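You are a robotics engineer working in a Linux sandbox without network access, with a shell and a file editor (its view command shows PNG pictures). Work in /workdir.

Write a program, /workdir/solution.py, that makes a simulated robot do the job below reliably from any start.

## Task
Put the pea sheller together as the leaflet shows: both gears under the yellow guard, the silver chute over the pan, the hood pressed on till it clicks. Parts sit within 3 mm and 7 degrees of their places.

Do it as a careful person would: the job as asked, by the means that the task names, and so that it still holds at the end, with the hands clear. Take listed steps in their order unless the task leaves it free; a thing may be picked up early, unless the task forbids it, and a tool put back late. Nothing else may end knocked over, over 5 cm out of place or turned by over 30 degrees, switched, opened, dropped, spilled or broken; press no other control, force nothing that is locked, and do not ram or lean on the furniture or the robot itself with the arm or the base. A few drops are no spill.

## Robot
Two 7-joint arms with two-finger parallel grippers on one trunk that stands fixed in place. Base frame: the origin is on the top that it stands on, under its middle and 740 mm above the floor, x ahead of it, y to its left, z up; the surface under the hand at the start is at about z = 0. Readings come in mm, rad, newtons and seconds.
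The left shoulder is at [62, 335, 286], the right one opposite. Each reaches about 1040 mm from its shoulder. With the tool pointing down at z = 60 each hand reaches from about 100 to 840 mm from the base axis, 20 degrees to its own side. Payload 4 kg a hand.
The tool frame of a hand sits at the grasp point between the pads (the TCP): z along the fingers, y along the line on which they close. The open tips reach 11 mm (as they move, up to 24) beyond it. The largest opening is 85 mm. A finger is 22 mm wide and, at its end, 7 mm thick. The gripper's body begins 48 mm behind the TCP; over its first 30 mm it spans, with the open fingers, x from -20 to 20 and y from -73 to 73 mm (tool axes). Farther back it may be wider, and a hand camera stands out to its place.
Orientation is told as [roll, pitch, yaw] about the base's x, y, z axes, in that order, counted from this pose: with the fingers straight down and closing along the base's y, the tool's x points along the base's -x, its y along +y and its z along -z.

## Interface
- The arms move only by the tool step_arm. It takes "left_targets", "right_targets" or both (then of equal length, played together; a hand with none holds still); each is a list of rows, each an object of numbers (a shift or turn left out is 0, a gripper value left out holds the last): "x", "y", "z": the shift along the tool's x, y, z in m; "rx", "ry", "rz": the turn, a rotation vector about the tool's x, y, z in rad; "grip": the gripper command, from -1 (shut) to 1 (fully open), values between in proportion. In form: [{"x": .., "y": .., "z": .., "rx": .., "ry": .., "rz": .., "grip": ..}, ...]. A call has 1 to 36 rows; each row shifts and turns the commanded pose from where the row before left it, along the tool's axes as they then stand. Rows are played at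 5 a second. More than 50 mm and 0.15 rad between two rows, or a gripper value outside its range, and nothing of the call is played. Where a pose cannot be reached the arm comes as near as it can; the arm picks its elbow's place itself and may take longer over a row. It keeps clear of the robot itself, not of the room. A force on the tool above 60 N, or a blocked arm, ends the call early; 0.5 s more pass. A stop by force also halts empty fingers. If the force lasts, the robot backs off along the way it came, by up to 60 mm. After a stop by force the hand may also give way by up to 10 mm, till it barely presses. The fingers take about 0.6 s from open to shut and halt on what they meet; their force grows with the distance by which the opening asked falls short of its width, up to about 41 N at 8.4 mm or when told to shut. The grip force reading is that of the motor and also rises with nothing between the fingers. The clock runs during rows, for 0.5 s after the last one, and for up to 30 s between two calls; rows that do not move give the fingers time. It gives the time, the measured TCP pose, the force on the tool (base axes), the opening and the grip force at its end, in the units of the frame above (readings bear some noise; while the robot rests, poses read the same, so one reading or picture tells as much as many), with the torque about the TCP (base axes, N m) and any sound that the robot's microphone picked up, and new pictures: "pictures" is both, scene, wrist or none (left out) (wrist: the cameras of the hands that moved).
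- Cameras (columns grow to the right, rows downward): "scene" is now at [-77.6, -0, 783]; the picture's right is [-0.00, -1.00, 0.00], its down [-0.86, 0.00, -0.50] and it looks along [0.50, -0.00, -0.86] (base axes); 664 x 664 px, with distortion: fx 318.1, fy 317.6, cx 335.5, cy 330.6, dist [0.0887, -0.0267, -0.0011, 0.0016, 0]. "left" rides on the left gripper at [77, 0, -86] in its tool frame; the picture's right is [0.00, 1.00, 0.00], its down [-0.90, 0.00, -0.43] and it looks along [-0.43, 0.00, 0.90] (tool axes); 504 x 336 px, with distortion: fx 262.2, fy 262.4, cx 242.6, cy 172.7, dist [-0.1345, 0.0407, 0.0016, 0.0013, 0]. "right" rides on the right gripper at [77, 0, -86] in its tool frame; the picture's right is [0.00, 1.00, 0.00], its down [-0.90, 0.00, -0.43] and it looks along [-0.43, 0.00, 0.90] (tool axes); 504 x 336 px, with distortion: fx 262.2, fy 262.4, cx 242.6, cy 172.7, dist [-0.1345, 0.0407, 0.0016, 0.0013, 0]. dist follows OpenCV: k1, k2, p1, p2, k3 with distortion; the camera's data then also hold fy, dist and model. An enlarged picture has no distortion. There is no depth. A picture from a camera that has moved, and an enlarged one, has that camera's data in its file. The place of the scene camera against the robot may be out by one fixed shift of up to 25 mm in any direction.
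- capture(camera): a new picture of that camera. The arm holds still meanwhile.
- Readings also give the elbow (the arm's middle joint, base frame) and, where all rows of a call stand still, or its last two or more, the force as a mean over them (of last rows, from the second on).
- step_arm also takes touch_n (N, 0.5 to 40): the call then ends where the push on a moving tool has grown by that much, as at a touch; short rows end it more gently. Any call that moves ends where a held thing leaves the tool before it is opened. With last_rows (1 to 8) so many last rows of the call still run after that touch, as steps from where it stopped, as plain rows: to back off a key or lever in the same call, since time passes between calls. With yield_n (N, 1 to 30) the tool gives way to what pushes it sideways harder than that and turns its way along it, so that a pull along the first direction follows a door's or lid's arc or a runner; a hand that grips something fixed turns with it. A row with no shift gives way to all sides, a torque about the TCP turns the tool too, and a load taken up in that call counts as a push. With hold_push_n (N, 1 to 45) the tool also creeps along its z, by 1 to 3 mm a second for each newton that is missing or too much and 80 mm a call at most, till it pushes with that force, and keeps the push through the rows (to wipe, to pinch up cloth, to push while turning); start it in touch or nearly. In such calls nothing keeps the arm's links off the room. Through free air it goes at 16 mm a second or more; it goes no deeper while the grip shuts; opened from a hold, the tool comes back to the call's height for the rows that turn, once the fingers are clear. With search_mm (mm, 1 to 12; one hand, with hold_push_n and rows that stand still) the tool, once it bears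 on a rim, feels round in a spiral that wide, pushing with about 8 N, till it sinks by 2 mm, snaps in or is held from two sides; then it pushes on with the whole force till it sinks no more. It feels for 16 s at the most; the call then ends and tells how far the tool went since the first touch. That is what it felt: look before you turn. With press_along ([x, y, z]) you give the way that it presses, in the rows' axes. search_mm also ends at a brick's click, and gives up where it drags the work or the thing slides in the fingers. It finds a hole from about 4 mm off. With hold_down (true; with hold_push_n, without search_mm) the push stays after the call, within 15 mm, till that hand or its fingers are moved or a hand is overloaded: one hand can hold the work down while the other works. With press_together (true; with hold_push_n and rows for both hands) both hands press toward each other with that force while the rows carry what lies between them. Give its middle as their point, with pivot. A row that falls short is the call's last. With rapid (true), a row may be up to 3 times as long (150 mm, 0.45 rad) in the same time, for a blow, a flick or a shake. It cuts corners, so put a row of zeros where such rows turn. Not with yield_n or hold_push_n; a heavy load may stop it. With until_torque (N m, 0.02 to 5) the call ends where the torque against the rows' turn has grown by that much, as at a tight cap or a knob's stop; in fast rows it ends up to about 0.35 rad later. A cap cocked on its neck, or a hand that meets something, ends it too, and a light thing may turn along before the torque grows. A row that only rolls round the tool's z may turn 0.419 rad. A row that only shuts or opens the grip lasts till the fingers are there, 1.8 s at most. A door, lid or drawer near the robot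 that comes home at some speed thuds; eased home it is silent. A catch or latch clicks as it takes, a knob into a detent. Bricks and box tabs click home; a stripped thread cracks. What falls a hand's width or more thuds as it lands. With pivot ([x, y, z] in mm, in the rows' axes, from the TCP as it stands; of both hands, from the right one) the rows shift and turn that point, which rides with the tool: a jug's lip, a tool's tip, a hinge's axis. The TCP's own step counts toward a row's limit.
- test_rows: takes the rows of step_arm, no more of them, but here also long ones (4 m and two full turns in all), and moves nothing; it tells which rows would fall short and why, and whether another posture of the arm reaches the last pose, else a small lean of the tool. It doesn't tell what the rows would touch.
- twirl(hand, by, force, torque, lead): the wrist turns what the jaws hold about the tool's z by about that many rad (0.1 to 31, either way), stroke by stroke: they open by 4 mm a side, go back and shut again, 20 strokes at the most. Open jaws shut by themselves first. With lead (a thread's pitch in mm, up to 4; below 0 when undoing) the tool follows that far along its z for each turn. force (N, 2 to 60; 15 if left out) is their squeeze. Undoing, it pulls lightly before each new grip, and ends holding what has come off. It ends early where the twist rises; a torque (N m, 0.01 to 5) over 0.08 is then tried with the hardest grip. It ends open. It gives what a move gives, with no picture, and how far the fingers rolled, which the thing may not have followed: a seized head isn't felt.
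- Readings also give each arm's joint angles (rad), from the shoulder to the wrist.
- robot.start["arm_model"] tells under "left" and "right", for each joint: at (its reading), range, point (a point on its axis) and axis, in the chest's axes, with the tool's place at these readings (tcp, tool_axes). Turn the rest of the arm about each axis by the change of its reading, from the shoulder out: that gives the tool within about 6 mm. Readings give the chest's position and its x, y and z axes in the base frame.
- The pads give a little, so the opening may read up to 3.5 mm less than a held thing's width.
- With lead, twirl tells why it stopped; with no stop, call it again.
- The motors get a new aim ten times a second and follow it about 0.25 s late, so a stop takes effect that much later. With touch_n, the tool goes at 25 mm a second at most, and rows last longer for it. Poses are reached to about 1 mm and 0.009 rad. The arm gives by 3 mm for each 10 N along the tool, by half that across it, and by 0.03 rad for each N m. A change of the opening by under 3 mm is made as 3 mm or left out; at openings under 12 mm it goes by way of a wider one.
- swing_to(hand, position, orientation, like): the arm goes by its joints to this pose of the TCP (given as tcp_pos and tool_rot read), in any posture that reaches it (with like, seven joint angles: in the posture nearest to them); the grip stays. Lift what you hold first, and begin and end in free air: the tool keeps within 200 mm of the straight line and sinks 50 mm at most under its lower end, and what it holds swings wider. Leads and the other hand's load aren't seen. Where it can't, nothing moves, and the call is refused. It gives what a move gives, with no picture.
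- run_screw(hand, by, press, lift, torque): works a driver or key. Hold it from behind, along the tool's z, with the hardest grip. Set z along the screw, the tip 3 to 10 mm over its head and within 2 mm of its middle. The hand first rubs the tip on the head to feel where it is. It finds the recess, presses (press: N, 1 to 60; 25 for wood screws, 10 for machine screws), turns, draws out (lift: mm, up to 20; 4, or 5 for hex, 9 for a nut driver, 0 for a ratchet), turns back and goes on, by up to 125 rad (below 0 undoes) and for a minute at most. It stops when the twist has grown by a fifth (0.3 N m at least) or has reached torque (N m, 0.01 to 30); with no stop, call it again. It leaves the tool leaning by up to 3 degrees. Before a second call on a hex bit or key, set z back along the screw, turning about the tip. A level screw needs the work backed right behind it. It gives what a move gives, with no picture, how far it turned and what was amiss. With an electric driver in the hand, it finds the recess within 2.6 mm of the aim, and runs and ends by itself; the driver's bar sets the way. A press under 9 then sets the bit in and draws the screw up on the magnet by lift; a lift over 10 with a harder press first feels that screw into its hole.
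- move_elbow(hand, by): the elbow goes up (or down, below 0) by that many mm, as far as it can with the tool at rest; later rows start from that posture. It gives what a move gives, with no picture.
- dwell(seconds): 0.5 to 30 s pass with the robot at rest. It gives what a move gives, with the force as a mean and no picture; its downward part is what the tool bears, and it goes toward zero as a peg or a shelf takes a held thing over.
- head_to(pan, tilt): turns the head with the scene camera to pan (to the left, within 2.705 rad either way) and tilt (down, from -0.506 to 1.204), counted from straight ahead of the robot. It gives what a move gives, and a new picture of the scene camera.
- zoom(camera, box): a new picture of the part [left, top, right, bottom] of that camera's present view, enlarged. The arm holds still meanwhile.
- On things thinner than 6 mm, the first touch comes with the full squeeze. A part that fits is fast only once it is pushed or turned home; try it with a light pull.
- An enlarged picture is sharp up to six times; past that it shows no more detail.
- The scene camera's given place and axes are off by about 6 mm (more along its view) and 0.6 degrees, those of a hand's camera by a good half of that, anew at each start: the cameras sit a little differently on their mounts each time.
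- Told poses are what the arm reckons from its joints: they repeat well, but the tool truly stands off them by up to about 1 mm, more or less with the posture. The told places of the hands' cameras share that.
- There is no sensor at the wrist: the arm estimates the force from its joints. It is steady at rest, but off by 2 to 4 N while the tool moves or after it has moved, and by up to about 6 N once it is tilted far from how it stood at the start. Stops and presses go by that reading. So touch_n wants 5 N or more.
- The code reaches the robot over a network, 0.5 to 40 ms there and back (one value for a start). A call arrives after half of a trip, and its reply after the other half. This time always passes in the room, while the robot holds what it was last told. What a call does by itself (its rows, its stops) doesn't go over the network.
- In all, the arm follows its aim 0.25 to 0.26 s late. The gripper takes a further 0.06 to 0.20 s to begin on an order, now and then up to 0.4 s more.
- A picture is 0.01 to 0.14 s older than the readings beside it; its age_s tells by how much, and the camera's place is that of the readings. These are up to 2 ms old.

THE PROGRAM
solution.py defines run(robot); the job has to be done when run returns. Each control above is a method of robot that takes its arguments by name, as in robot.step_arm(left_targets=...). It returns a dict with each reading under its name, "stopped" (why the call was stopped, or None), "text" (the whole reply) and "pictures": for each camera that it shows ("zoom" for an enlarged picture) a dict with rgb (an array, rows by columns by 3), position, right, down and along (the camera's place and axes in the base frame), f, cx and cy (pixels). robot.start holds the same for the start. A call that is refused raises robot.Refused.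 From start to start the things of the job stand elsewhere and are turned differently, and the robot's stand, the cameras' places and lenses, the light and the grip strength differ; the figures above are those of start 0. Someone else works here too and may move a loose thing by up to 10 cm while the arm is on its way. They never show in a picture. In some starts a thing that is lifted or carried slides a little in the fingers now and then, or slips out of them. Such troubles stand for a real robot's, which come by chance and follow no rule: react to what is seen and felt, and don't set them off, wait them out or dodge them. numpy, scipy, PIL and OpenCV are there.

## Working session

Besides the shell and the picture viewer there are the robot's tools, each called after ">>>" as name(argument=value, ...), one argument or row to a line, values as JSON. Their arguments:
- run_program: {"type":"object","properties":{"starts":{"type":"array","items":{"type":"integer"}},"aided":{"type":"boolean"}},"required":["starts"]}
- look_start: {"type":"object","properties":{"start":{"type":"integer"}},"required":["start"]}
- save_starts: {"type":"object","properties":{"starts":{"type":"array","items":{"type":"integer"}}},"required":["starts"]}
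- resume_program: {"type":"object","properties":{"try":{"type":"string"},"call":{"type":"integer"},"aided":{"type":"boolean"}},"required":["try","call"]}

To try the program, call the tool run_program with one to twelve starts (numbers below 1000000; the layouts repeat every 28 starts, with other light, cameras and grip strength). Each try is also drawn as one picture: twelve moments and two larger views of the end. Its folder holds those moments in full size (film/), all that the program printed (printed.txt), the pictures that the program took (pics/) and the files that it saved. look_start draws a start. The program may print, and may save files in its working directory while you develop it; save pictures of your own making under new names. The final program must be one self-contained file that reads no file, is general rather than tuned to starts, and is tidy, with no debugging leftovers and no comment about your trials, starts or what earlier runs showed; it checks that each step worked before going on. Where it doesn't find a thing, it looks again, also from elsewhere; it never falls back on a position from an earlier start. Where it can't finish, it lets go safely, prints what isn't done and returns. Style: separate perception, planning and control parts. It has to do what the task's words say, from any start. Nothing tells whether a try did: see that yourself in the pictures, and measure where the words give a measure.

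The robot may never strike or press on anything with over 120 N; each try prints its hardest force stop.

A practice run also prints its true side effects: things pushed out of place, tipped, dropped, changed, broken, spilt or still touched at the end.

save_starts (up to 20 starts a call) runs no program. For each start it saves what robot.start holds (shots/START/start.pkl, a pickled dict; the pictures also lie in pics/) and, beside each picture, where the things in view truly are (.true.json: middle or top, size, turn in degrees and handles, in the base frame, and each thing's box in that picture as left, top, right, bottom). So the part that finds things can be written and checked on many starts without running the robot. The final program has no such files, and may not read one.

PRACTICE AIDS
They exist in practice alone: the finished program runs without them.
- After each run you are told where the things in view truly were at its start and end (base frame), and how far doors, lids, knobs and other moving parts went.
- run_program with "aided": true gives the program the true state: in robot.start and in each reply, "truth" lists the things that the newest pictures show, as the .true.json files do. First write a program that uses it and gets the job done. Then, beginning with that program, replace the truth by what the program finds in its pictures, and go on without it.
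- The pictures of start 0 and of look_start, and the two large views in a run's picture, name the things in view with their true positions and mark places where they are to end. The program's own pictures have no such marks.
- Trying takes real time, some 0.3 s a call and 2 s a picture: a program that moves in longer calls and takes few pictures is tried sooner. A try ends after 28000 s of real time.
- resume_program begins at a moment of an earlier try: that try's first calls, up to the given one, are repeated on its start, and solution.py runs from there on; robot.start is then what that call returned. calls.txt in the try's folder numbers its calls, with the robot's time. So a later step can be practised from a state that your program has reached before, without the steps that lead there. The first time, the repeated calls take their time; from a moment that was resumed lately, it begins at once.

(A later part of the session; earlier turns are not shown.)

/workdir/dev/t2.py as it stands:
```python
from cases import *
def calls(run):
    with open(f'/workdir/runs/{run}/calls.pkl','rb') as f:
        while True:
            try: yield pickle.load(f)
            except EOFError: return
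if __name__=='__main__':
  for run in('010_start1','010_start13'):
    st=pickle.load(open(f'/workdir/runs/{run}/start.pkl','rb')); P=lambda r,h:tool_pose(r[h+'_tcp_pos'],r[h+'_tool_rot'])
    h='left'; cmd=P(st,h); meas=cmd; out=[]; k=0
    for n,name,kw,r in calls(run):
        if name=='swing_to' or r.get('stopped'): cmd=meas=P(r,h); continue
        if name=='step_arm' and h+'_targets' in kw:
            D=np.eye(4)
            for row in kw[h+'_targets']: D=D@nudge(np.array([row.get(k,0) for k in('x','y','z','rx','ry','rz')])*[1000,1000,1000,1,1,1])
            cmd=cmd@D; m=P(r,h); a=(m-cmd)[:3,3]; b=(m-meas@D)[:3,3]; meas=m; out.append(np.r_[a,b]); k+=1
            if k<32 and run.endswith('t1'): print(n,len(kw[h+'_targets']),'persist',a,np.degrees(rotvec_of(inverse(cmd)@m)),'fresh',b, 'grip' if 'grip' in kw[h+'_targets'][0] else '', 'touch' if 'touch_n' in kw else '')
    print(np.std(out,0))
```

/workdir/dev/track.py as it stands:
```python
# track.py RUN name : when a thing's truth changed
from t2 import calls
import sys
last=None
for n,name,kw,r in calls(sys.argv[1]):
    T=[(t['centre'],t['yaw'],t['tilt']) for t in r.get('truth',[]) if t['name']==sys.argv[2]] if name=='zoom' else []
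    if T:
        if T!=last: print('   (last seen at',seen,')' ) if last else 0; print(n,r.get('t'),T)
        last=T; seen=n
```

View /workdir/view/a.png

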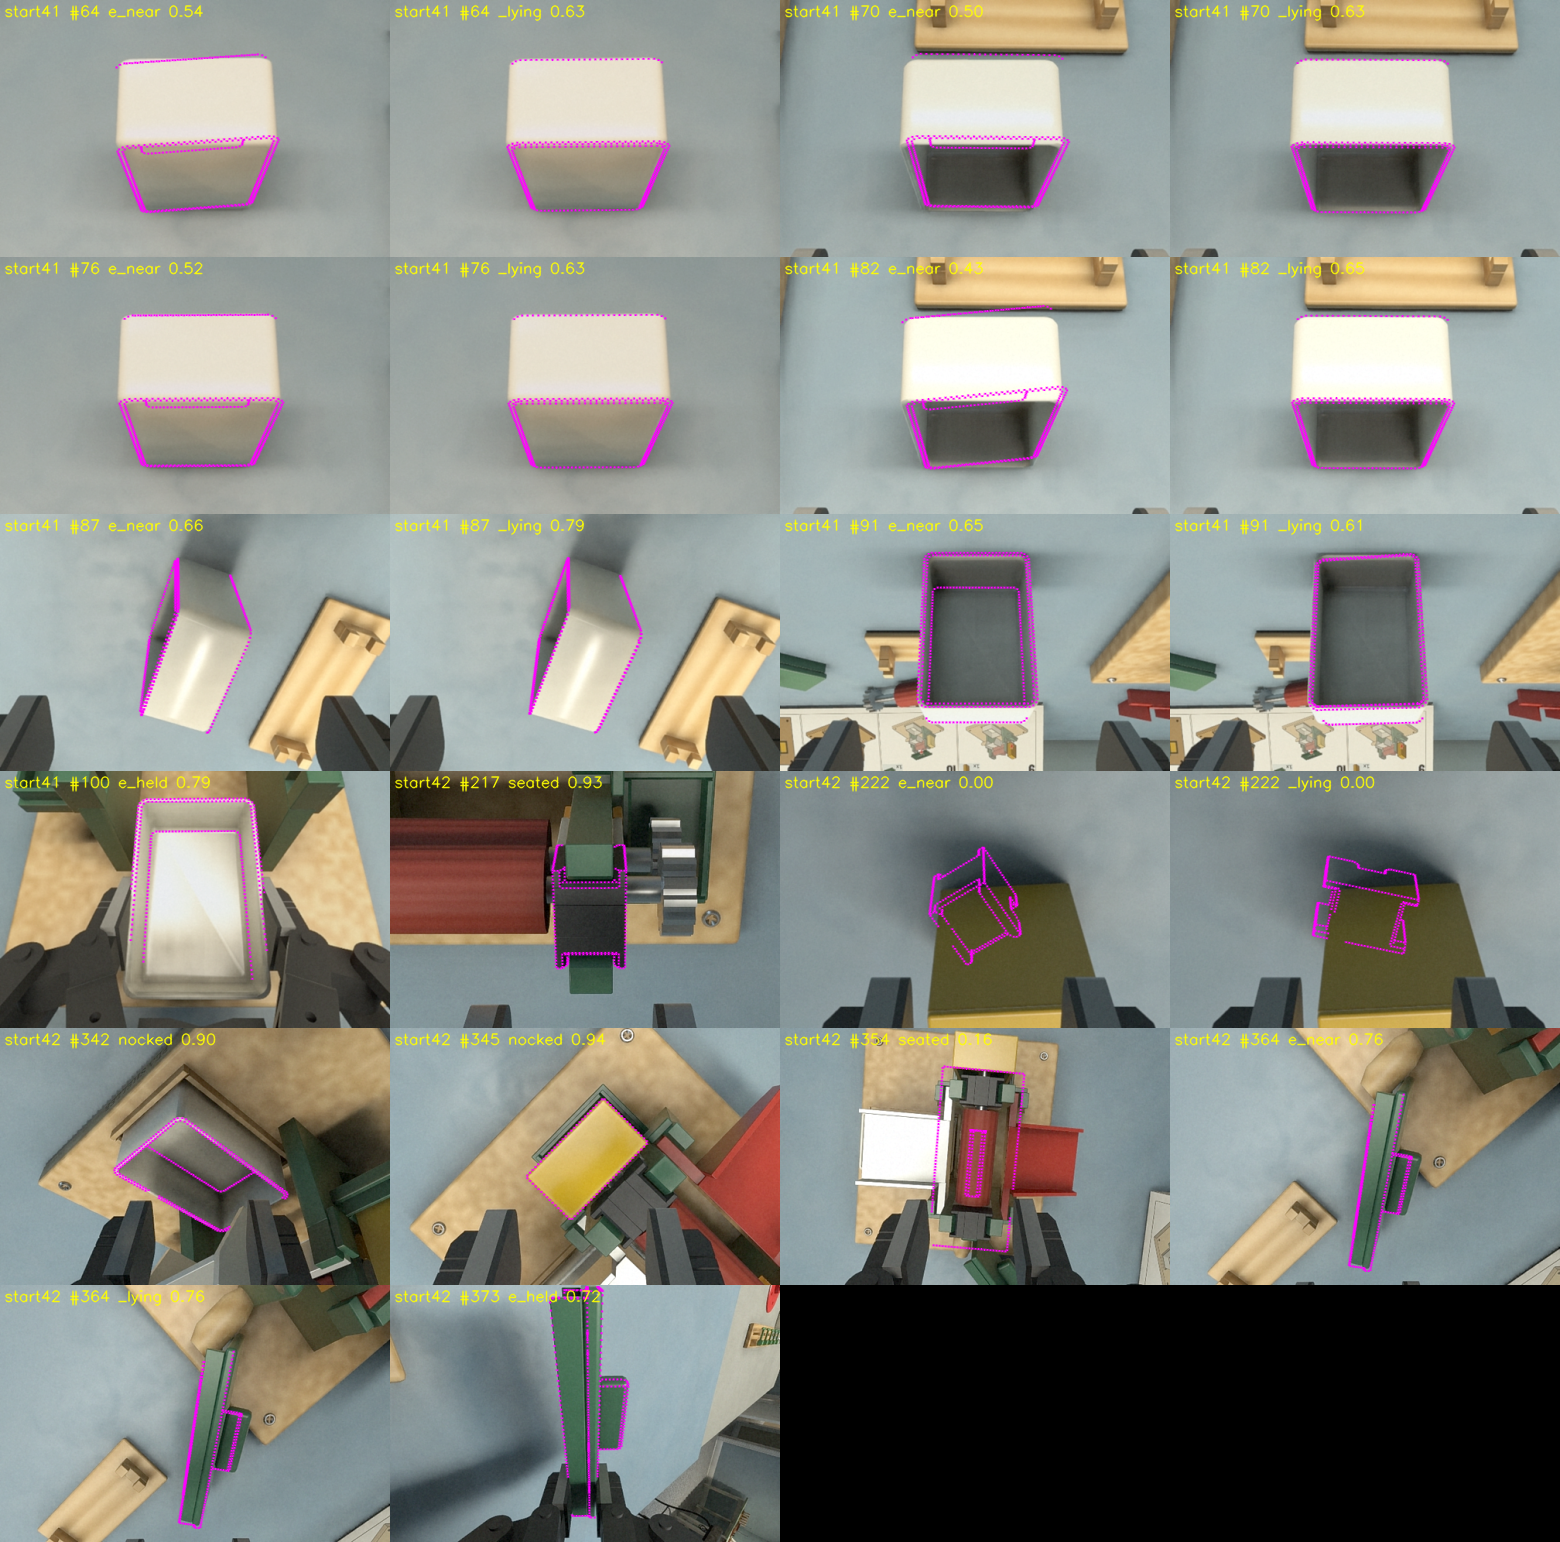

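```bash
cd /workdir; sed -n '/fit ==== 0/,/#72 /p' runs/016_start41/log.txt | cut -c1-220; python dev/track.py 016_start41 'pea pan' | tail -20
```

```text
  48.9 #41  fit ==== 0 pea pan
  74.8 #44     travel right True to [ 490.05 -283.61  124.01] off [ 0.07  0.57 -0.01] 0.2 w 79.2
  74.8 #45     locate_near pea pan 0.56 shown 1.00 at [ 487.34 -284.12   16.95] err [-0.66 -1.12 -0.05] yaw -0.0 tilt 0.0/0 moved 2.8
  74.8 #45     locate_lying pea pan 0.87 shown 1.00 at [ 488.01 -283.72   16.95] err [ 0.01 -0.72 -0.05] yaw 0.0 tilt 180.0/0
  74.8 #46  pick right pea pan final=False pinch 0 lean 22 skew 0.0 open 79
 106.1 #47     travel right True to [ 484.   -316.44   96.11] off [-0.38  0.4  -0.01] 0.3 w 79.2
 109.6 #48     feel True off [0.   0.21 0.53] F [ 1.2  0.3 -0.9]
 112.0 #50     travel right True to [ 487.32 -288.34   52.  ] off [ 0.3  0.2 -0.1] 0.0 w 56.8
 112.0 #50     pick width 56.8/57 q [-0.31  0.7  -0.18  1.94 -0.49  0.59  2.04]
 112.0 #50  lay_down 
 119.1 #52     travel right True to [ 665.   -114.03   76.15] off [ 0.72 -0.02 -0.45] 0.1 w 56.8
 119.1 #53     locate_held pea pan 0.80 shown 0.54 at [ 665.14 -104.76   69.75] err [ 0.14 -1.76  3.75] yaw -0.5 tilt 94.5/83 slid [0.41 0.69 0.46] [ 0.3  -1.88  0.28]
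 120.8 #54     travel right True to [ 665.63 -114.08   66.48] off [-0.01  0.14 -0.18] 0.2 w 56.8
 122.8 #55     STOP stopped in row 6 (right hand): the force on the tool changed by as much as was asked; the commanded pose now lies on the row's line, as far along as the tool got [('right_force', [1.1, -0.5, -1.6])]
 122.8 #55     EXTRA {'stopped in row 6 (right hand)': "the force on the tool changed by as much as was asked; the commanded pose now lies on the row's line, as far along as the tool got"}
 122.8 #55     feel False off [0.6  0.1  5.09] F [ 1.1 -0.5 -1.6]
 122.8 #55  release 
 125.6 #57     travel right True to [ 666.39 -139.79  105.66] off [-0.17 -0.05 -0.56] 0.1 w 76.8
 125.6 #59     way_out True [-0.02  1.12  0.23  1.19 -1.25  1.44 -0.81]
 129.9 #60     travel right True to [ 666.22 -139.84  325.1 ] off [-1.2 -0.1  0.2] 0.1 w 76.8
 129.9 #60  settle right [-0.02  0.83  0.25  1.04 -1.19  1.64 -1.2 ]
 138.5 #61     settle [ 0.09  0.1  -0.01  1.09  0.    1.66  1.57]
 143.3 #63     travel left True to [665.   -33.39 122.38] off [ 0.1   1.59 -1.18] 0.4 w 79.2
 143.3 #64     locate_near pea pan 0.54 shown 1.00 at [ 665.76 -110.23   43.6 ] err [-0.24 -0.23 -0.4 ] yaw 4.4 tilt 90.0/90 moved 2.1
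 143.3 #64     locate_lying pea pan 0.63 shown 1.00 at [ 664.65 -108.93   43.6 ] err [-1.35  1.07 -0.4 ] yaw 0.5 tilt 90.0/90
 148.8 #68     travel left True to [481.72 286.4  522.11] off [-0.72 -0.4  -0.11] 0.2 w 79.2
 151.9 #69     travel right True to [ 665.29 -185.54  122.38] off [-0.07  0.4  -0.88] 0.1 w 76.8
 151.9 #70     locate_near pea pan 0.50 shown 1.00 at [ 668.3  -106.74   43.6 ] err [ 2.3   3.26 -0.4 ] yaw 0.1 tilt 90.0/90 moved 4.4
 151.9 #70     locate_lying pea pan 0.63 shown 1.00 at [ 666.6  -110.04   43.6 ] err [ 0.6  -0.04 -0.4 ] yaw 0.4 tilt 90.0/90
 159.3 #74     travel right True to [ 481.83 -286.38  522.01] off [-1.01  0.04  0.39] 0.4 w 76.8
 163.0 #75     travel left True to [666.08 -33.43 122.38] off [ 1.02  0.53 -1.48] 0.2 w 79.2
 163.0 #76     locate_near pea pan 0.52 shown 1.00 at [ 664.54 -110.19   43.6 ] err [-1.46 -0.19 -0.4 ] yaw 0.5 tilt 90.0/90 moved 2.0
 163.0 #76     locate_lying pea pan 0.63 shown 1.00 at [ 664.77 -109.11   43.6 ] err [-1.23  0.89 -0.4 ] yaw 0.5 tilt 90.0/90
 169.2 #80     travel left True to [481.72 286.4  522.11] off [-0.72 -0.2  -0.11] 0.2 w 79.2
 172.3 #81     travel right True to [ 665.38 -185.71  122.38] off [-0.16 -0.33 -0.28] 0.2 w 76.8
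 172.3 #82     locate_near pea pan 0.43 shown 1.00 at [ 665.97 -107.24   43.6 ] err [-0.03  2.76 -0.4 ] yaw 6.6 tilt 90.0/90 moved 1.9
 172.3 #82     locate_lying pea pan 0.65 shown 1.00 at [ 666.33 -110.05   43.6 ] err [ 0.33 -0.05 -0.4 ] yaw 0.2 tilt 90.0/90
 172.3 #83  inspect 
 172.3 #83  face 
 183.9 #86     travel right True to [ 646.16 -122.33  164.95] off [ 0.06 -0.31 -0.05] 0.1 w 76.8
 183.9 #87     locate_near pea pan 0.66 shown 1.00 at [ 666.83 -109.63   43.6 ] err [ 0.83  0.37 -0.4 ] yaw 1.7 tilt 90.0/90 moved 1.0
 183.9 #87     locate_lying pea pan 0.79 shown 1.00 at [ 666.67 -109.05   43.6 ] err [ 0.67  0.95 -0.4 ] yaw 0.5 tilt 90.0/90
 183.9 #88     locate_near roller rest 0.75 shown 0.89 at [690.29  -8.59  13.5 ] err [ 0.29  1.41 -0.5 ] yaw -0.1 tilt 0.0/0 moved 1.5
 188.9 #90     travel right True to [ 667.39 -185.65  122.38] off [ 0.12 -0.29 -0.68] 0.3 w 76.8
 188.9 #91     locate_near pea pan 0.65 shown 1.00 at [ 665.95 -108.08   43.6 ] err [-0.05  1.92 -0.4 ] yaw 0.3 tilt 90.0/90 moved 1.2
 188.9 #91     locate_lying pea pan 0.61 shown 1.00 at [ 664.38 -105.79   43.6 ] err [-1.62  4.21 -0.4 ] yaw 6.2 tilt 90.0/90
 188.9 #92  pick right pea pan final=True pinch 0 lean 44 skew 0.0 open 79
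 191.7 #93     travel right True to [ 666.34 -174.26  111.59] off [0.77 0.12 0.41] 0.2 w 76.8
 195.4 #94     feel True off [ 0.28 -0.18  0.07] F [ 1.9 -1.7 -1.9]
 197.8 #96     travel right True to [ 666.22 -122.14   82.6 ] off [ 0.3  0.1 -0.2] 0.0 w 56.8
 197.8 #96     pick width 56.8/57 q [ 0.38  1.17  0.87  1.24 -1.52  1.59 -0.87]
 207.1 #99     travel right True to [ 439.9  -111.86   71.42] off [ 0.21  0.21 -1.02] 0.1 w 56.8
 207.1 #100    locate_held pea pan 0.79 shown 0.62 at [440.32 -98.02  59.53] err [ 0.32 -0.02  1.53] yaw 0.3 tilt 2.5/0 slid [ 1.53  0.34 -3.07] [-0.14 -2.47 -0.56]
 207.1 #100    refine frame 0.56 [ 0.29 -0.11  0.81] [ 0.   -0.05 -0.05]
 207.1 #100 PRINT Setback: the pea pan sits badly in the fingers.
 207.1 #100 recover 
 207.1 #100 put_back 
 207.1 #101 lay_down 
 213.1 #103    travel right True to [ 467.1  -257.18   52.23] off [ 0.5   0.25 -1.03] 0.1 w 56.8
 213.1 #104    locate_held pea pan 0.83 shown 0.80 at [ 453.18 -246.9    29.37] err [-1.82  3.1  -3.63] yaw -0.5 tilt 2.0/2 slid [-6.04  1.78 10.54] [-1.26  1.44 -0.78]
 214.8 #105    travel right True to [ 469.33 -259.15   54.22] off [ 0.67  0.32 -0.12] 0.2 w 56.8
 216.5 #106    feel True off [ 0.4  -0.1  -0.04] F [ 1.2 -0.9  0.5]
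 216.5 #106 release 
 219.7 #108    travel right True to [ 489.72 -269.27   93.89] off [0.28 0.04 0.01] 0.0 w 77.2
 219.7 #108 survey 
 223.1 #110    travel right True to [ 481.83 -286.38  522.01] off [-0.43  0.05  0.59] 0.2 w 77.2
 223.1 #114    overview None
 223.1 #114    locate_near frame 0.73 shown 1.00 at [440.06 -54.73  73.2 ]  moved 0.6
 223.1 #114    discover_leaflet [785.43 276.69   0.03] 0.05 
 223.1 #114    discover missing {}
 223.1 #114    discover missing {} pea pan [ 458. -255.   17.] err [ 0.32 -2.05 -0.05] yaw 0.5 tilt 0.0/0;
 232.2 #116    travel right True to [ 458.32 -255.05  124.01] off [ 0.38  0.02 -0.31] 0.3 w 77.2
 232.2 #117    locate_near pea pan 0.68 shown 1.00 at [ 457.34 -253.01   16.95] err [-0.66 -0.01 -0.05] yaw 0.4 tilt 0.0/0 moved 2.3
 232.2 #118 pick right pea pan final=True pinch 0 lean 0 skew 0.0 open 79
 233.6 #119    travel right True to [ 457.34 -253.01  109.01] off [ 0.06  0.18 -0.21] 0.2 w 77.2
 237.1 #120    feel True off [-0.34 -0.22 -0.01] F [ 0.5 -0.2  0. ]
 240.1 #122    travel right True to [ 457.   -253.33   58.9 ] off [0.6 0.3 0.2] 0.0 w 56.8
 240.1 #122    pick width 56.8/57 q [ 0.15  0.6  -0.05  1.98  0.06  0.56  2.38]
 244.2 #124    travel right True to [439.89 -97.82  74.41] off [ 0.22 -0.51 -0.51] 0.2 w 56.8
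 244.2 #125    locate_held pea pan 0.86 shown 0.90 at [440.07 -98.43  51.53] err [ 0.07 -0.43  0.53] yaw 0.3 tilt 0.8/1 slid [-0.02  0.17  5.31] [-0.51  0.51 -0.04]
 244.2 #125    refine frame 0.50 [-0.34 -0.24  0.52] [0.03 0.04 0.11]
 246.3 #127    travel right True to [440.07 -97.46  79.71] off [ 0.23  0.58 -0.11] 0.3 w 56.8
 246.3 #128    locate_held pea pan 0.87 shown 0.89 at [439.98 -97.67  57.39] err [-0.02  0.33  0.39] yaw 0.2 tilt 0.2/0 slid [-0.4  -0.31 -0.15] [ 0.22 -0.1  -0.14]
 246.3 #128    refine frame 0.60 [-0.09 -0.01  0.76] [0.03 0.02 0.  ]
 248.5 #129    travel right True to [440.23 -97.13  69.56] off [ 0.15  0.06 -0.56] 0.4 w 56.8
 249.8 #130    feel True off [0.35 0.26 1.54] F [ 0.2 -0.6  2.5]
 249.8 #130 release 
 253.5 #132    travel right True to [440.58 -96.87 117.9 ] off [ 0.2  0.4 -0.2] 0.1 w 65.2
 253.5 #133    locate_seated pea pan 0.88 shown 0.93 at [440.29 -97.08  35.35] err [ 0.29 -0.08  0.35] yaw -0.3 tilt 0.9/0 off [0.4  0.72 0.21]
 253.5 #133 fit ==== 1 bronze bearing
 253.5 #134    test: left hand would fall short: row 6, 7, 8 (row 6: the arm would meet the other arm; short by 37.0 mm and 0.052 rad; no clear posture reaches the last po
 257.6 #136    travel right True to [ 481.83 -286.38  522.01] off [-0.36 -0.19 -0.11] 0.2 w 65.2
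 263.0 #138    travel left True to [ 48.37 -97.48 117.2 ] off [-0.07 -0.42 -0.9 ] 0.2 w 41.2
 263.0 #139    locate_near bronze bearing 0.92 shown 1.00 at [ 47.23 -97.42   7.  ] err [-0.77  0.58  0.  ] yaw 0.2 tilt 0.0/0 moved 1.1
 263.0 #140 pick left bronze bearing final=True pinch 0 lean 0 skew 0.0 open 41
 264.2 #141    travel left True to [ 47.23 -97.42 102.2 ] off [ 0.17  0.32 -0.4 ] 0.1 w 41.2
 267.7 #142    feel True off [ 0.47  0.22 -0.9 ] F [-0.3 -0.1  0.9]
 270.1 #144    travel left True to [ 47.7 -97.2  51.1] off [ 0.  -0.8 -0.4] 0.0 w 18.8
 270.1 #144    pick width 18.8/18.9 q [ 1.25  0.72 -0.52  1.89  0.56  0.68 -0.03]
 273.9 #146    travel left True to [393.77 -29.64 188.64] off [ 0.43  0.44 -1.44] 0.3 w 18.8
 273.9 #147    locate_held bronze bearing 0.89 shown 0.81 at [393.84 -29.79 168.72] err [-0.16  0.21  0.72] yaw 0.4 tilt 0.4/0 slid [ 0.75  0.38 -1.72] [-0.19  0.64 -0.19]
 273.9 #147    refine frame 0.78 [-0.14 -0.35  0.13] [-0.01 -0.04 -0.05]
 275.7 #148    travel left True to [394.07 -29.17 176.92] off [ 0.52  0.15 -0.92] 0.4 w 18.8
 280.0 #149    feel True off [0.32 0.45 1.28] F [-1.   0.7  5.1]
 280.0 #149 release 
 283.2 #151    travel left True to [394.4  -28.72 208.2 ] off [ 0.4  1.3 -1.6] 0.1 w 26.4
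 283.2 #152    locate_seated bronze bearing 0.95 shown 0.41 at [394.15 -28.99  93.92] err [0.15 1.01 0.92] yaw -0.2 tilt 0.1/0 off [0.36 0.63 0.48]
 283.2 #152 fit ==== 2 bronze bearing
 283.2 #153    test: right hand would fall short: row 6, 7, 8 (row 6: the arm would meet the other arm; short by 31.0 mm and 0.07 rad; another posture of the arm reaches t
 286.8 #155    travel left True to [481.72 286.4  522.11] off [ 0.07  0.69 -0.71] 0.2 w 26.4
 290.9 #157    travel right True to [ 536.31 -192.82  117.2 ] off [ 0.47 -0.45 -0.7 ] 0.0 w 41.2
 290.9 #158    locate_near bronze bearing 0.94 shown 1.00 at [ 535.85 -192.4     7.  ] err [-0.15  0.6   0.  ] yaw -0.2 tilt 0.0/0 moved 0.6
 290.9 #159 pick right bronze bearing final=True pinch 0 lean 0 skew 0.0 open 41
 292.1 #160    travel right True to [ 535.85 -192.4   102.2 ] off [-0.07 -0.07 -0.5 ] 0.1 w 41.2
 295.6 #161    feel True off [-0.47 -0.17 -0.7 ] F [0.6 1.4 0.5]
 298.0 #163    travel right True to [ 535.28 -192.57   51.5 ] off [-0.3  0.   0. ] 0.0 w 18.8
 298.0 #163    pick width 18.8/18.9 q [ 0.31  0.74  0.05  1.67 -0.05  0.73  1.77]
 301.0 #165    travel right True to [485.77 -29.53 188.69] off [ 0.4   0.06 -0.59] 0.1 w 18.8
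 301.0 #166    locate_held bronze bearing 0.80 shown 0.81 at [485.91 -29.52 169.64] err [-0.09  0.48  0.64] yaw 0.2 tilt 1.0/0 slid [ 0.02 -0.25 -1.74] [ 0.02  0.86 -0.11]
 301.0 #166    refine frame 0.81 [ 0.08 -0.32  0.33] [ 0.07 -0.01 -0.04]
 302.7 #167    travel right True to [486.01 -29.17 176.95] off [ 0.19 -0.34 -0.25] 0.2 w 18.8
 307.0 #168    feel True off [0.29 0.46 1.55] F [-1.8 -1.8  5.2]
 307.0 #168 release 
 310.8 #170    travel right True to [486.3  -28.71 208.5 ] off [ 0.4  1.2 -0.4] 0.1 w 26.4
 310.8 #171    locate_seated bronze bearing 0.91 shown 0.48 at [485.86 -29.08  93.89] err [-0.14  0.92  0.89] yaw -0.2 tilt 0.4/0 off [0.08 0.44 0.4 ]
 310.8 #171 fit ==== 3 crank roller
 315.4 #174    travel right True to [ 752.85 -255.77  118.51] off [ 0.25  1.16 -0.91] 0.1 w 48.4
 315.4 #175    locate_near crank roller 0.65 shown 1.00 at [ 777.92 -225.23   10.85] err [-0.08  0.77 -0.15] yaw 0.2 tilt 85.3/87 moved 2.2
 315.4 #176 pick right crank roller final=True pinch 0 lean 12 skew 0.0 open 48
 316.7 #177    travel right True to [ 754.5  -254.36  103.83] off [ 0.01  0.75 -1.23] 0.3 w 48.4
 320.2 #178    feel True off [-0.01  0.47 -1.36] F [ 0.1 -0.1  0.2]
 323.1 #180    travel right True to [ 770.1  -253.71   54.4 ] off [-0.2  0.2 -1. ] 0.1 w 25.2
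 323.1 #180    pick width 25.2/26 q [ 0.26  1.07  0.37  0.97 -0.37  0.95  0.52]
 327.2 #182    travel right True to [436.53 -29.59 183.12] off [ 0.38 -0.31 -0.32] 0.1 w 25.2
 327.2 #183    locate_held crank roller 0.70 shown 0.68 at [455.27  -5.18 167.68] err [-0.73  0.82  0.68] yaw -0.2 tilt 90.3/92 slid [-0.31 -0.24 -2.1 ] [0.12 1.5  0.32]
 327.2 #183    refine frame 0.68 [0.18 0.68 0.11] [ 0.04 -0.04  0.  ]
 329.1 #184    travel right True to [437.64 -29.86 171.18] off [ 0.75  0.04 -0.38] 0.2 w 25.2
 333.0 #185    feel True off [-0.05  0.84  2.22] F [ 0.8 -0.9  3.4]
 333.0 #185 release 
 336.2 #187    travel right True to [437.59 -29.02 203.4 ] off [-0.5  0.8 -1.1] 0.1 w 34.0
 336.2 #188    locate_seated crank roller 0.64 shown 0.96 at [456.19 -29.51  76.01] err [-0.81  4.49  1.01] yaw -0.2 tilt 0.3/10 off [0.77 0.1  0.61]
 336.2 #188 fit ==== 4 nylon bearing
 340.4 #191    travel right True to [156.66 110.91 129.  ] off [-0.96  0.27 -0.7 ] 0.3 w 41.2
 340.4 #192    locate_near nylon bearing 0.89 shown 1.00 at [155.71 112.14  13.5 ] err [-1.29  1.14  0.5 ] yaw 0.4 tilt 0.0/0 moved 1.5
 340.4 #193 pick right nylon bearing final=True pinch 0 lean 0 skew 0.0 open 41
 341.7 #194    travel right True to [155.71 112.14 114.  ] off [-0.52  0.64 -0.4 ] 0.3 w 41.2
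 345.2 #195    feel True off [-0.82  0.14 -0.7 ] F [-0.4 -0.4 -0.2]
 349.5 #198    travel right True to [155.71 112.14 129.  ] off [-1.12  0.84  0.1 ] 0.3 w 41.2
 349.5 #198 PRINT Setback: the fingers did not close on the nylon bearing.
 349.5 #198 recover 
 349.5 #198 survey 
 354.0 #200    travel right True to [ 481.83 -286.38  522.01] off [ 1.06  0.46 -0.61] 0.1 w 41.2
 354.0 #204    overview None
 354.0 #204    locate_near frame 0.74 shown 0.84 at [439.96 -54.83  73.53]  moved 0.3
 354.0 #204    discover_leaflet [785.71 276.62   0.03] 0.05 
 354.0 #204    discover missing {}
 354.0 #204    discover missing {} nylon bearing [243.  89.  14.] err [-0.84 -0.21  0.5 ] yaw 0.1 tilt 0.0/0;
 361.0 #207    travel left True to [243.16  88.79 129.  ] off [-0.56  0.09 -0.8 ] 0.2 w 41.6
 361.0 #208    locate_near nylon bearing 0.88 shown 1.00 at [243.38  89.6   13.5 ] err [-0.62  0.6   0.5 ] yaw -0.2 tilt 0.0/0 moved 0.8
 361.0 #209 pick left nylon bearing final=True pinch 0 lean 0 skew 0.0 open 41
 362.2 #210    travel left True to [243.38  89.6  114.  ] off [ 0.71  0.08 -0.3 ] 0.3 w 41.6
 365.7 #211    feel True off [ 0.21  0.28 -0.2 ] F [ 0.3  0.9 -1. ]
 368.1 #213    travel left True to [243.6   89.88  63.9 ] off [ 0.3  0.4 -0.1] 0.0 w 18.8
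 368.1 #213    pick width 18.8/18.9 q [ 0.68  0.48 -0.3   2.29  0.34  0.41 -0.83]
 372.3 #215    travel left True to [393.76 -29.66 200.44] off [ 0.14  0.25 -0.14] 0.2 w 18.8
 372.3 #216    locate_held nylon bearing 0.84 shown 0.83 at [393.53 -28.95 174.72] err [-0.47  1.05 -0.28] yaw 0.0 tilt 0.6/0 slid [-0.35  0.45  0.08] [0.07 0.51 0.16]
 372.3 #216    refine frame 0.75 [0.12 0.01 0.25] [ 0.01 -0.01 -0.01]
 374.5 #217    travel left True to [394.25 -30.35 190.51] off [ 0.24  0.13 -0.81] 0.3 w 18.8
 378.0 #218    feel True off [0.14 0.23 0.29] F [-0.1  0.6  3.1]
 378.0 #218 release 
 380.6 #220    travel left True to [394.39 -30.12 220.8 ] off [ 0.4  0.5 -0.9] 0.0 w 27.2
 380.6 #221    locate_seated nylon bearing 0.91 shown 0.65 at [394.09 -30.33 115.34] err [ 0.09 -0.33  2.34] yaw 0.2 tilt 0.4/0 off [ 0.32 -0.7   1.4 ]
 380.6 #221 fit ==== 5 nylon bearing
 384.6 #224    travel left True to [ 284.67 -197.04  129.  ] off [-0.28  0.31 -1.9 ] 0.2 w 41.2
 384.6 #225    locate_near nylon bearing 0.81 shown 1.00 at [ 283.91 -196.66   13.5 ] err [-0.09  0.34  0.5 ] yaw -0.1 tilt 0.0/0 moved 0.8
 384.6 #226 pick left nylon bearing final=True pinch 0 lean 0 skew 0.0 open 41
 385.8 #227    travel left True to [ 283.91 -196.66  114.  ] off [ 0.48 -0.36 -0.6 ] 0.2 w 41.2
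 389.3 #228    feel True off [ 0.28  0.24 -1.  ] F [-1.3  1.4  0.5]
 391.7 #230    travel left True to [ 284.19 -196.42   62.9 ] off [-0.3  0.1 -0.7] 0.1 w 18.8
 391.7 #230    pick width 18.8/18.9 q [ 1.01  0.89 -0.29  1.34  0.28  0.95 -0.84]
 395.5 #232    travel left True to [485.76 -29.56 200.49] off [ 0.34  0.04 -0.19] 0.3 w 18.8
 395.5 #233    locate_held nylon bearing 0.83 shown 0.83 at [485.58 -29.38 176.3 ] err [-0.42  0.62  0.3 ] yaw 0.2 tilt 1.2/0 slid [ 0.07  0.57 -1.5 ] [-0.04  1.12  0.09]
 395.5 #233    refine frame 0.76 [-0.03  0.02  0.48] [ 0.01 -0.03  0.01]
 397.9 #234    travel left True to [486.3  -30.22 188.98] off [ 0.07  0.18 -0.88] 0.2 w 18.8
 401.4 #235    feel True off [0.17 0.28 0.92] F [-0.5  3.7  2.8]
 401.4 #235 release 
 404.9 #237    travel left True to [486.47 -29.93 219.9 ] off [-0.3  0.1 -0.9] 0.1 w 26.4
 404.9 #238    locate_seated nylon bearing 0.91 shown 0.64 at [485.85 -29.82 114.31] err [-0.15  0.18  1.31] yaw 0.3 tilt 0.7/0 off [ 0.08 -0.28  0.31]
 404.9 #238 fit ==== 6 plain roller
 409.5 #241    travel left True to [701.45  78.21 118.9 ] off [-0.28  0.46 -0.7 ] 0.3 w 48.4
 409.5 #242    locate_near plain roller 0.76 shown 1.00 at [719.85  88.7   12.9 ] err [-0.15 -0.3  -0.1 ] yaw 0.5 tilt 0.0/37 moved 0.9
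 409.5 #243 pick left plain roller final=True pinch 0 lean 11 skew 0.0 open 48
 410.6 #244    travel left True to [703.83  80.36 104.18] off [ 0.34  0.5  -0.58] 0.3 w 48.4
 414.2 #245    feel True off [-0.16 -0.3  -1.16] F [-1.8  0.9 -0.6]
 417.1 #247    travel left True to [716.27  86.67  54.6 ] off [ 0.  -0.2 -1. ] 0.1 w 25.6
 417.1 #247    pick width 25.6/26 q [ 0.21  1.17 -0.62  0.86  0.8   1.19  1.89]
 423.3 #249    travel left True to [435.   -29.62 183.12] off [ 0.38  0.09 -0.72] 0.3 w 25.6
 423.3 #250    locate_held plain roller 0.66 shown 0.89 at [431.31 -29.28 166.35] err [0.31 0.72 0.35] yaw -0.3 tilt 0.6/37 slid [-0.69 -0.17 -1.59] [0.01 0.44 0.15]
 423.3 #250    refine frame 0.79 [0.55 0.17 0.07] [ 0.05 -0.   -0.01]
 425.8 #251    travel left True to [435.49 -29.83 171.47] off [ 0.14 -0.15 -0.57] 0.2 w 25.6
 428.1 #252    feel True off [-0.06 -0.05  1.13] F [1.  3.8 3.2]
 428.1 #252 release 
 430.5 #254    travel left True to [435.43 -29.88 203.1 ] off [ 0.3 -0.3 -1.1] 0.0 w 34.0
 430.5 #255    locate_seated plain roller 0.64 shown 0.87 at [430.96 -30.34 126.46] err [-0.04  0.66  0.46] yaw 0.3 tilt 0.3/30 off [-0.31 -0.7  -0.55]
 430.5 #255 fit ==== 7 pressure block
 434.9 #258    travel left True to [191.31  49.7  123.45] off [-0.98  0.23 -0.55] 0.2 w 41.2
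 434.9 #259    locate_near pressure block 0.85 shown 1.00 at [190.42  50.13   9.95] err [-0.58  0.13 -0.05] yaw 0.0 tilt 0.0/0 moved 1.0
 434.9 #260 pick left pressure block final=True pinch 0 lean 0 skew 0.0 open 41
 436.1 #261    travel left True to [190.42  50.13 108.45] off [-0.59 -0.5  -0.55] 0.2 w 41.2
 439.6 #262    feel True off [ 0.21 -0.1  -0.95] F [ 0.6  0.6 -0.7]
 442.0 #264    travel left True to [190.33  49.92  57.5 ] off [ 0.  -0.1 -0.5] 0.0 w 18.8
 442.0 #264    pick width 18.8/18.9 q [ 0.84  0.52 -0.38  2.28  0.47  0.42 -0.75]
 445.4 #266    travel left True to [393.74 -29.69 194.89] off [-0.01  0.21 -0.19] 0.2 w 18.8
 445.4 #267    locate_held pressure block 0.83 shown 0.79 at [393.24 -29.07 171.2 ] err [-0.76  0.93 -0.8 ] yaw 0.2 tilt 0.3/0 slid [-0.41  0.46  0.  ] [ 0.17  0.14 -0.03]
 445.4 #267    refine frame 0.77 [-0.38  0.04  0.31] [ 0.03  0.02 -0.02]
 447.1 #268    travel left True to [394.3  -30.17 184.89] off [-0.24 -0.3   0.01] 0.3 w 18.8
 448.8 #269    feel True off [-0.14  0.3  -0.49] F [-1.3  2.7  1.6]
 448.8 #269 release 
 451.8 #271    travel left True to [394.16 -29.87 225.4 ] off [-0.7 -0.2  0.2] 0.0 w 26.4
 451.8 #272    locate_seated pressure block 0.92 shown 0.74 at [393.79 -29.83 136.49] err [-0.21  0.17 -0.51] yaw -0.3 tilt 0.1/0 off [ 0.03 -0.17 -0.9 ]
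 451.8 #272 fit ==== 8 pressure block
 456.0 #274    travel left True to [415.18  82.89 123.45] off [ 0.18 -0.06 -0.55] 0.2 w 26.4
 456.0 #275    locate_near pressure block 0.90 shown 1.00 at [395.96  77.24   9.95] err [-0.04  1.24 -0.05] yaw -0.1 tilt 0.0/0 moved 1.2
 456.0 #276 pick left pressure block final=True pinch 0 lean 0 skew 0.0 open 27
 457.4 #277    travel left True to [395.96  77.24 108.45] off [-0.    0.29 -0.75] 0.4 w 26.4
 461.0 #278    feel True off [ 0.2   0.59 -0.65] F [-1.3  0.1  0.6]
 463.4 #280    travel left True to [396.06  77.83  57.7 ] off [ 0.9  0.2 -0.1] 0.1 w 18.8
 463.4 #280    pick width 18.8/18.9 q [ 0.1   0.81 -0.83  1.9   0.83  0.82  1.4 ]
 467.6 #282    travel left True to [485.74 -29.58 194.94] off [ 0.12 -0.39 -0.34] 0.1 w 18.8
 467.6 #283    locate_held pressure block 0.79 shown 0.79 at [485.56 -29.32 171.44] err [-0.44  0.68 -0.56] yaw 0.1 tilt 0.4/0 slid [-0.55  0.29 -0.34] [ 0.08  0.44 -0.09]
 467.6 #283    refine frame 0.74 [-0.19 -0.02  0.26] [ 0.   -0.03  0.  ]
 469.4 #284    travel left True to [486.08 -30.39 184.6 ] off [-0.17  0.63 -0.7 ] 0.2 w 18.8
 471.1 #285    feel True off [ 0.33  0.33 -0.1 ] F [-0.2  0.3 -0.3]
 471.1 #285 release 
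 473.5 #287    travel left True to [486.41 -30.05 225.5 ] off [ 0.3 -0.2  0.5] 0.0 w 27.2
 473.5 #288    locate_seated pressure block 0.90 shown 0.80 at [486.17 -29.97 137.15] err [0.17 0.03 0.15] yaw 0.2 tilt 0.4/0 off [ 0.41 -0.41 -0.29]
 473.5 #288 fit ==== 9 hull chute
 477.6 #291    travel left True to [444.06 154.33 117.23] off [-0.15  0.61  0.07] 0.1 w 78.8
 477.6 #292    locate_near hull chute 0.92 shown 1.00 at [443.98 155.56  17.75] err [-0.02  0.56 -0.25] yaw 0.4 tilt 0.0/0 moved 1.2
 477.6 #293 pick left hull chute final=True pinch 0 lean 0 skew 0.0 open 78
 478.8 #294    travel left True to [443.97 155.53 102.23] off [-0.26 -0.18 -0.33] 0.1 w 78.8
 482.3 #295    feel True off [ 0.04  0.02 -0.23] F [-1.1  1.9  1.9]
 484.8 #297    travel left True to [444.01 155.55  52.2 ] off [-0.2  0.4  0.3] 0.0 w 56.0
 484.8 #297    pick width 56.0/56 q [ 0.02  0.73 -0.6   1.91  0.63  0.69  0.77]
 487.5 #299    travel left True to [439.71  24.41 188.75] off [-0.7   0.53 -0.45] 0.2 w 56.0
 487.5 #300    locate_held hull chute 0.82 shown 0.93 at [438.73  24.86 180.04] err [-0.27  0.86  1.04] yaw -0.0 tilt 0.4/0 slid [ 0.    0.34 -1.22] [-0.16 -0.38 -0.1 ]
 487.5 #300    refine frame 0.52 [0.21 0.16 0.16] [ 0.01  0.01 -0.04]
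 489.8 #301    travel left True to [439.99  24.59 177.53] off [ 0.16  0.22 -0.03] 0.2 w 56.0
 494.1 #302    feel True off [ 0.26 -0.48  1.47] F [-2.   2.9  4.9]
 494.1 #302 release 
 496.9 #304    travel left True to [440.25  24.11 209.  ] off [ 0.5 -0.4 -0.4] 0.0 w 64.8
 496.9 #305    locate_seated hull chute 0.92 shown 0.88 at [439.75  24.95 102.45] err [-0.25 -0.05  0.45] yaw 0.1 tilt 3.3/4 off [ 0.03  0.48 -1.82]
 496.9 #305 fit ==== 10 feed chute
 502.5 #308    travel left True to [ 183.01 -255.31  126.31] off [-0.36 -0.48 -1.21] 0.3 w 78.8
 502.5 #309    locate_near feed chute 0.88 shown 1.00 at [ 181.54 -274.8    22.8 ] err [-0.46  1.2  -0.2 ] yaw -0.3 tilt 0.0/0 moved 1.1
 502.5 #310 pick left feed chute final=True pinch 0 lean 0 skew 0.0 open 78
 503.8 #311    travel left True to [ 181.54 -274.65  111.23] off [-0.39  0.36 -1.43] 0.1 w 78.8
 507.4 #312    feel True off [ 0.11 -0.14 -0.43] F [ 0.  -0.3  1.8]
 509.8 #314    travel left True to [ 181.75 -274.89   60.8 ] off [ 0.4  0.2 -0.3] 0.0 w 56.0
 509.8 #314    pick width 56.0/56 q [ 1.13  1.03 -0.55  1.12  0.52  1.11 -0.09]
 513.4 #316    travel left True to [439.83 -83.4  197.65] off [ 0.12  0.1  -0.45] 0.1 w 56.0
 513.4 #317    locate_held feed chute 0.72 shown 0.76 at [439.82 -84.25 185.47] err [-0.18 -0.25  1.47] yaw 0.1 tilt 0.3/0 slid [ 0.7   0.16 -1.71] [-0.01 -0.28  0.04]
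 513.4 #317    refine frame 0.50 [-0.02  0.23  0.17] [ 0.01 -0.01  0.  ]
 515.2 #318    travel left True to [439.98 -82.52 185.93] off [-0.19 -0.79 -0.23] 0.2 w 56.0
 519.5 #319    feel True off [ 0.21 -0.99  1.57] F [-1.3  0.7  6.1]
 519.5 #319 release 
 522.8 #321    travel left True to [440.19 -83.51 217.5 ] off [-0.2 -0.9 -0.8] 0.2 w 64.8
 522.8 #322    locate_seated feed chute 0.86 shown 0.92 at [439.56 -84.82 108.44] err [-0.44  0.18  1.44] yaw 0.1 tilt 3.5/4 off [-0.28 -1.28 -0.77]
 522.8 #322 fit ==== 11 gear guard
 522.8 #323    test: right hand would fall short: row 7, 8, 9 (row 7: the arm would meet the other arm; short by 126.0 mm and 0.332 rad; another posture of the arm reaches
 526.4 #325    travel left True to [481.72 286.4  522.11] off [-0.54  0.39 -1.01] 0.2 w 64.8
 530.4 #327    travel right True to [ 373.81 -239.58  163.84] off [-0.32  0.45 -0.14] 0.3 w 64.0
 530.4 #328    locate_near gear guard 0.93 shown 1.00 at [ 373.7  -239.74   37.35] err [ 0.7   0.26 -0.65] yaw 0.1 tilt 0.0/0 moved 0.2
 530.4 #329 pick right gear guard final=True pinch 0 lean 0 skew 0.0 open 64
 531.6 #330    travel right True to [ 373.7  -239.74  148.84] off [-0.21  0.32  0.16] 0.1 w 64.0
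 535.3 #331    feel True off [-0.61  0.02 -0.54] F [-0.1  0.3  0.6]
 538.1 #333    travel right True to [ 372.99 -239.72   98.4 ] off [ 0.   0.1 -0.3] 0.1 w 42.0
 538.1 #333    pick width 42.0/41.7 q [ 0.54  0.4   0.34  2.2  -0.24  0.57  2.53]
 541.3 #335    travel right True to [368.05 -29.7  228.26] off [-0.56 -0.32  0.04] 0.2 w 42.0
 541.3 #336    locate_held gear guard 0.88 shown 0.68 at [367.84 -29.69 193.28] err [-0.16  0.31  0.28] yaw 0.2 tilt 0.7/0 slid [ 0.05  0.28 -1.47] [-0.14  0.62 -0.01]
 541.3 #336    refine frame 0.70 [-0.03 -0.04  0.29] [ 0.02  0.03 -0.06]
 543.8 #337    travel right True to [367.32 -29.81 216.79] off [-0.44 -0.22  0.01] 0.4 w 42.0
 548.5 #338    feel True off [0.46 0.28 1.51] F [-1.  -0.9  5. ]
 548.5 #338 release 
 552.2 #340    travel right True to [367.79 -29.53 248.3 ] off [ 0.1 -0.3 -0.4] 0.2 w 50.0
 552.2 #341    locate_seated gear guard 0.88 shown 0.83 at [367.12 -29.41 110.79] err [-1.88  0.59  0.79] yaw -0.2 tilt 2.5/0 off [-0.96  0.25  1.01]
 552.2 #341 fit ==== 12 hood
 552.2 #342    test: left hand would fall short: row 7, 8, 9 (row 7: the arm would meet the other arm; short by 164.0 mm and 0.262 rad; no clear posture reaches the last p
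 556.0 #344    travel right True to [ 481.83 -286.38  522.01] off [1.35 0.15 0.39] 0.3 w 50.0
 560.8 #346    travel left True to [818.33  59.08 119.8 ] off [-0.04 -0.19  0.1 ] 0.2 w 32.0
 560.8 #347    locate_near hood 0.79 shown 0.92 at [862.95  21.34  15.5 ] err [-0.05 -0.66 -0.5 ] yaw 0.2 tilt 0.0/0 moved 0.2
 560.8 #348 pick left hood final=True pinch 0 lean 33 skew 0.0 open 32
 562.0 #349    travel left True to [825.01  54.08 107.22] off [ 0.08  0.31 -0.02] 0.2 w 32.0
 565.8 #350    feel True off [-0.15 -0.81 -0.52] F [-2.4  0.6 -1.1]
 568.6 #352    travel left True to [855.89  26.69  69.2 ] off [ 0.4  0.  -1.2] 0.1 w 10.0
 568.6 #352    pick width 10.0/10.1 q [ 0.19  1.25 -0.33  0.65  0.07  0.73  0.46]
 573.1 #354    travel left True to [430.47 -29.67 205.78] off [-0.18  0.86 -1.08] 0.2 w 10.0
 573.1 #355    locate_held hood 0.90 shown 0.56 at [437.54 -28.78 171.27] err [-1.46  0.22  0.27] yaw 0.0 tilt 1.6/1 slid [-4.68  0.1   2.48] [ 0.04 -1.73  0.06]
 573.1 #355    refine frame 0.08 [ 0.09 -0.64 -0.07] [ 0.    0.01 -0.01]
 574.9 #357    travel left True to [431.58 -29.52 210.18] off [-0.49  0.21 -0.28] 0.2 w 10.0
 574.9 #358    locate_held hood 0.89 shown 0.56 at [439.93 -29.14 176.49] err [-0.07 -0.14  0.49] yaw 0.1 tilt 1.8/1 slid [ 0.08 -0.25  0.27] [ 0.13 -1.78 -0.11]
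 574.9 #358    refine frame 0.00 [ 0.07 -0.62 -0.11] [ 0.    0.01 -0.02]
 577.0 #359    travel left True to [429.85 -29.71 200.08] off [ 0.04 -0.3  -0.78] 0.3 w 10.0
 578.4 #360    feel True off [ 0.04 -0.7   2.52] F [-3.9 -0.5  5.4]
 578.4 #360 release 
 581.2 #362    travel left True to [429.89 -30.41 250.1 ] off [-0.2  0.  -3.1] 0.4 w 18.0
 581.2 #363    locate_seated hood 0.68 shown 0.66 at [440.43 -29.96 155.27] err [0.43 0.04 0.27] yaw 0.1 tilt 0.6/0 off [ 0.68 -0.33 -0.2 ]
 581.2 #363 press_home 
 584.6 #366    travel left True to [439.72 -29.67 219.97] off [-0.23 -0.14 -0.07] 0.2 w 0.0
 587.1 #367    feel True off [-0.13  0.56  2.53] F [-1.4  1.6  3.5]
 590.0 #368    press (15,) at [440.09 -29.41 194.3 ] F [-3.6  3.7 15.1]
 592.9 #369    press (25,) at [440.09 -29.41 194.2 ] F [-5.2  6.  26. ]
 595.8 #370    EXTRA {'heard': 'snap'}
 595.8 #370    press (35,) at [439.69 -28.81 193.2 ] F [-9.3  8.1 35.2]
 597.7 #371    travel left False to [439.69 -28.81 278.2 ] off [  0.5  -0.5 -19.8] 0.3 w 0.0
 602.8 #374    travel left True to [481.72 286.4  522.11] off [ 0.66 -0.21  0.69] 0.2 w 50.4
 602.8 #374 PRINT The pea sheller is put together, and its hood has clicked.
 602.8 #374 END cpu 139
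6 None [([488.0, -283.0, 17.0], -7.0, 0)]
   (last seen at 45 )
53 None [([665.0, -103.0, 66.0], 180.0, 83)]
   (last seen at 53 )
64 None [([666.0, -110.0, 44.0], -180.0, 90)]
   (last seen at 91 )
100 None [([440.0, -98.0, 58.0], 0.0, 0)]
   (last seen at 100 )
104 None [([455.0, -250.0, 33.0], 60.0, 2)]
   (last seen at 104 )
111 None [([458.0, -253.0, 17.0], 60.0, 0)]
   (last seen at 117 )
125 None [([440.0, -98.0, 51.0], 0.0, 1)]
   (last seen at 125 )
128 None [([440.0, -98.0, 57.0], 0.0, 0)]
   (last seen at 128 )
133 None [([440.0, -97.0, 35.0], 0.0, 0)]
```

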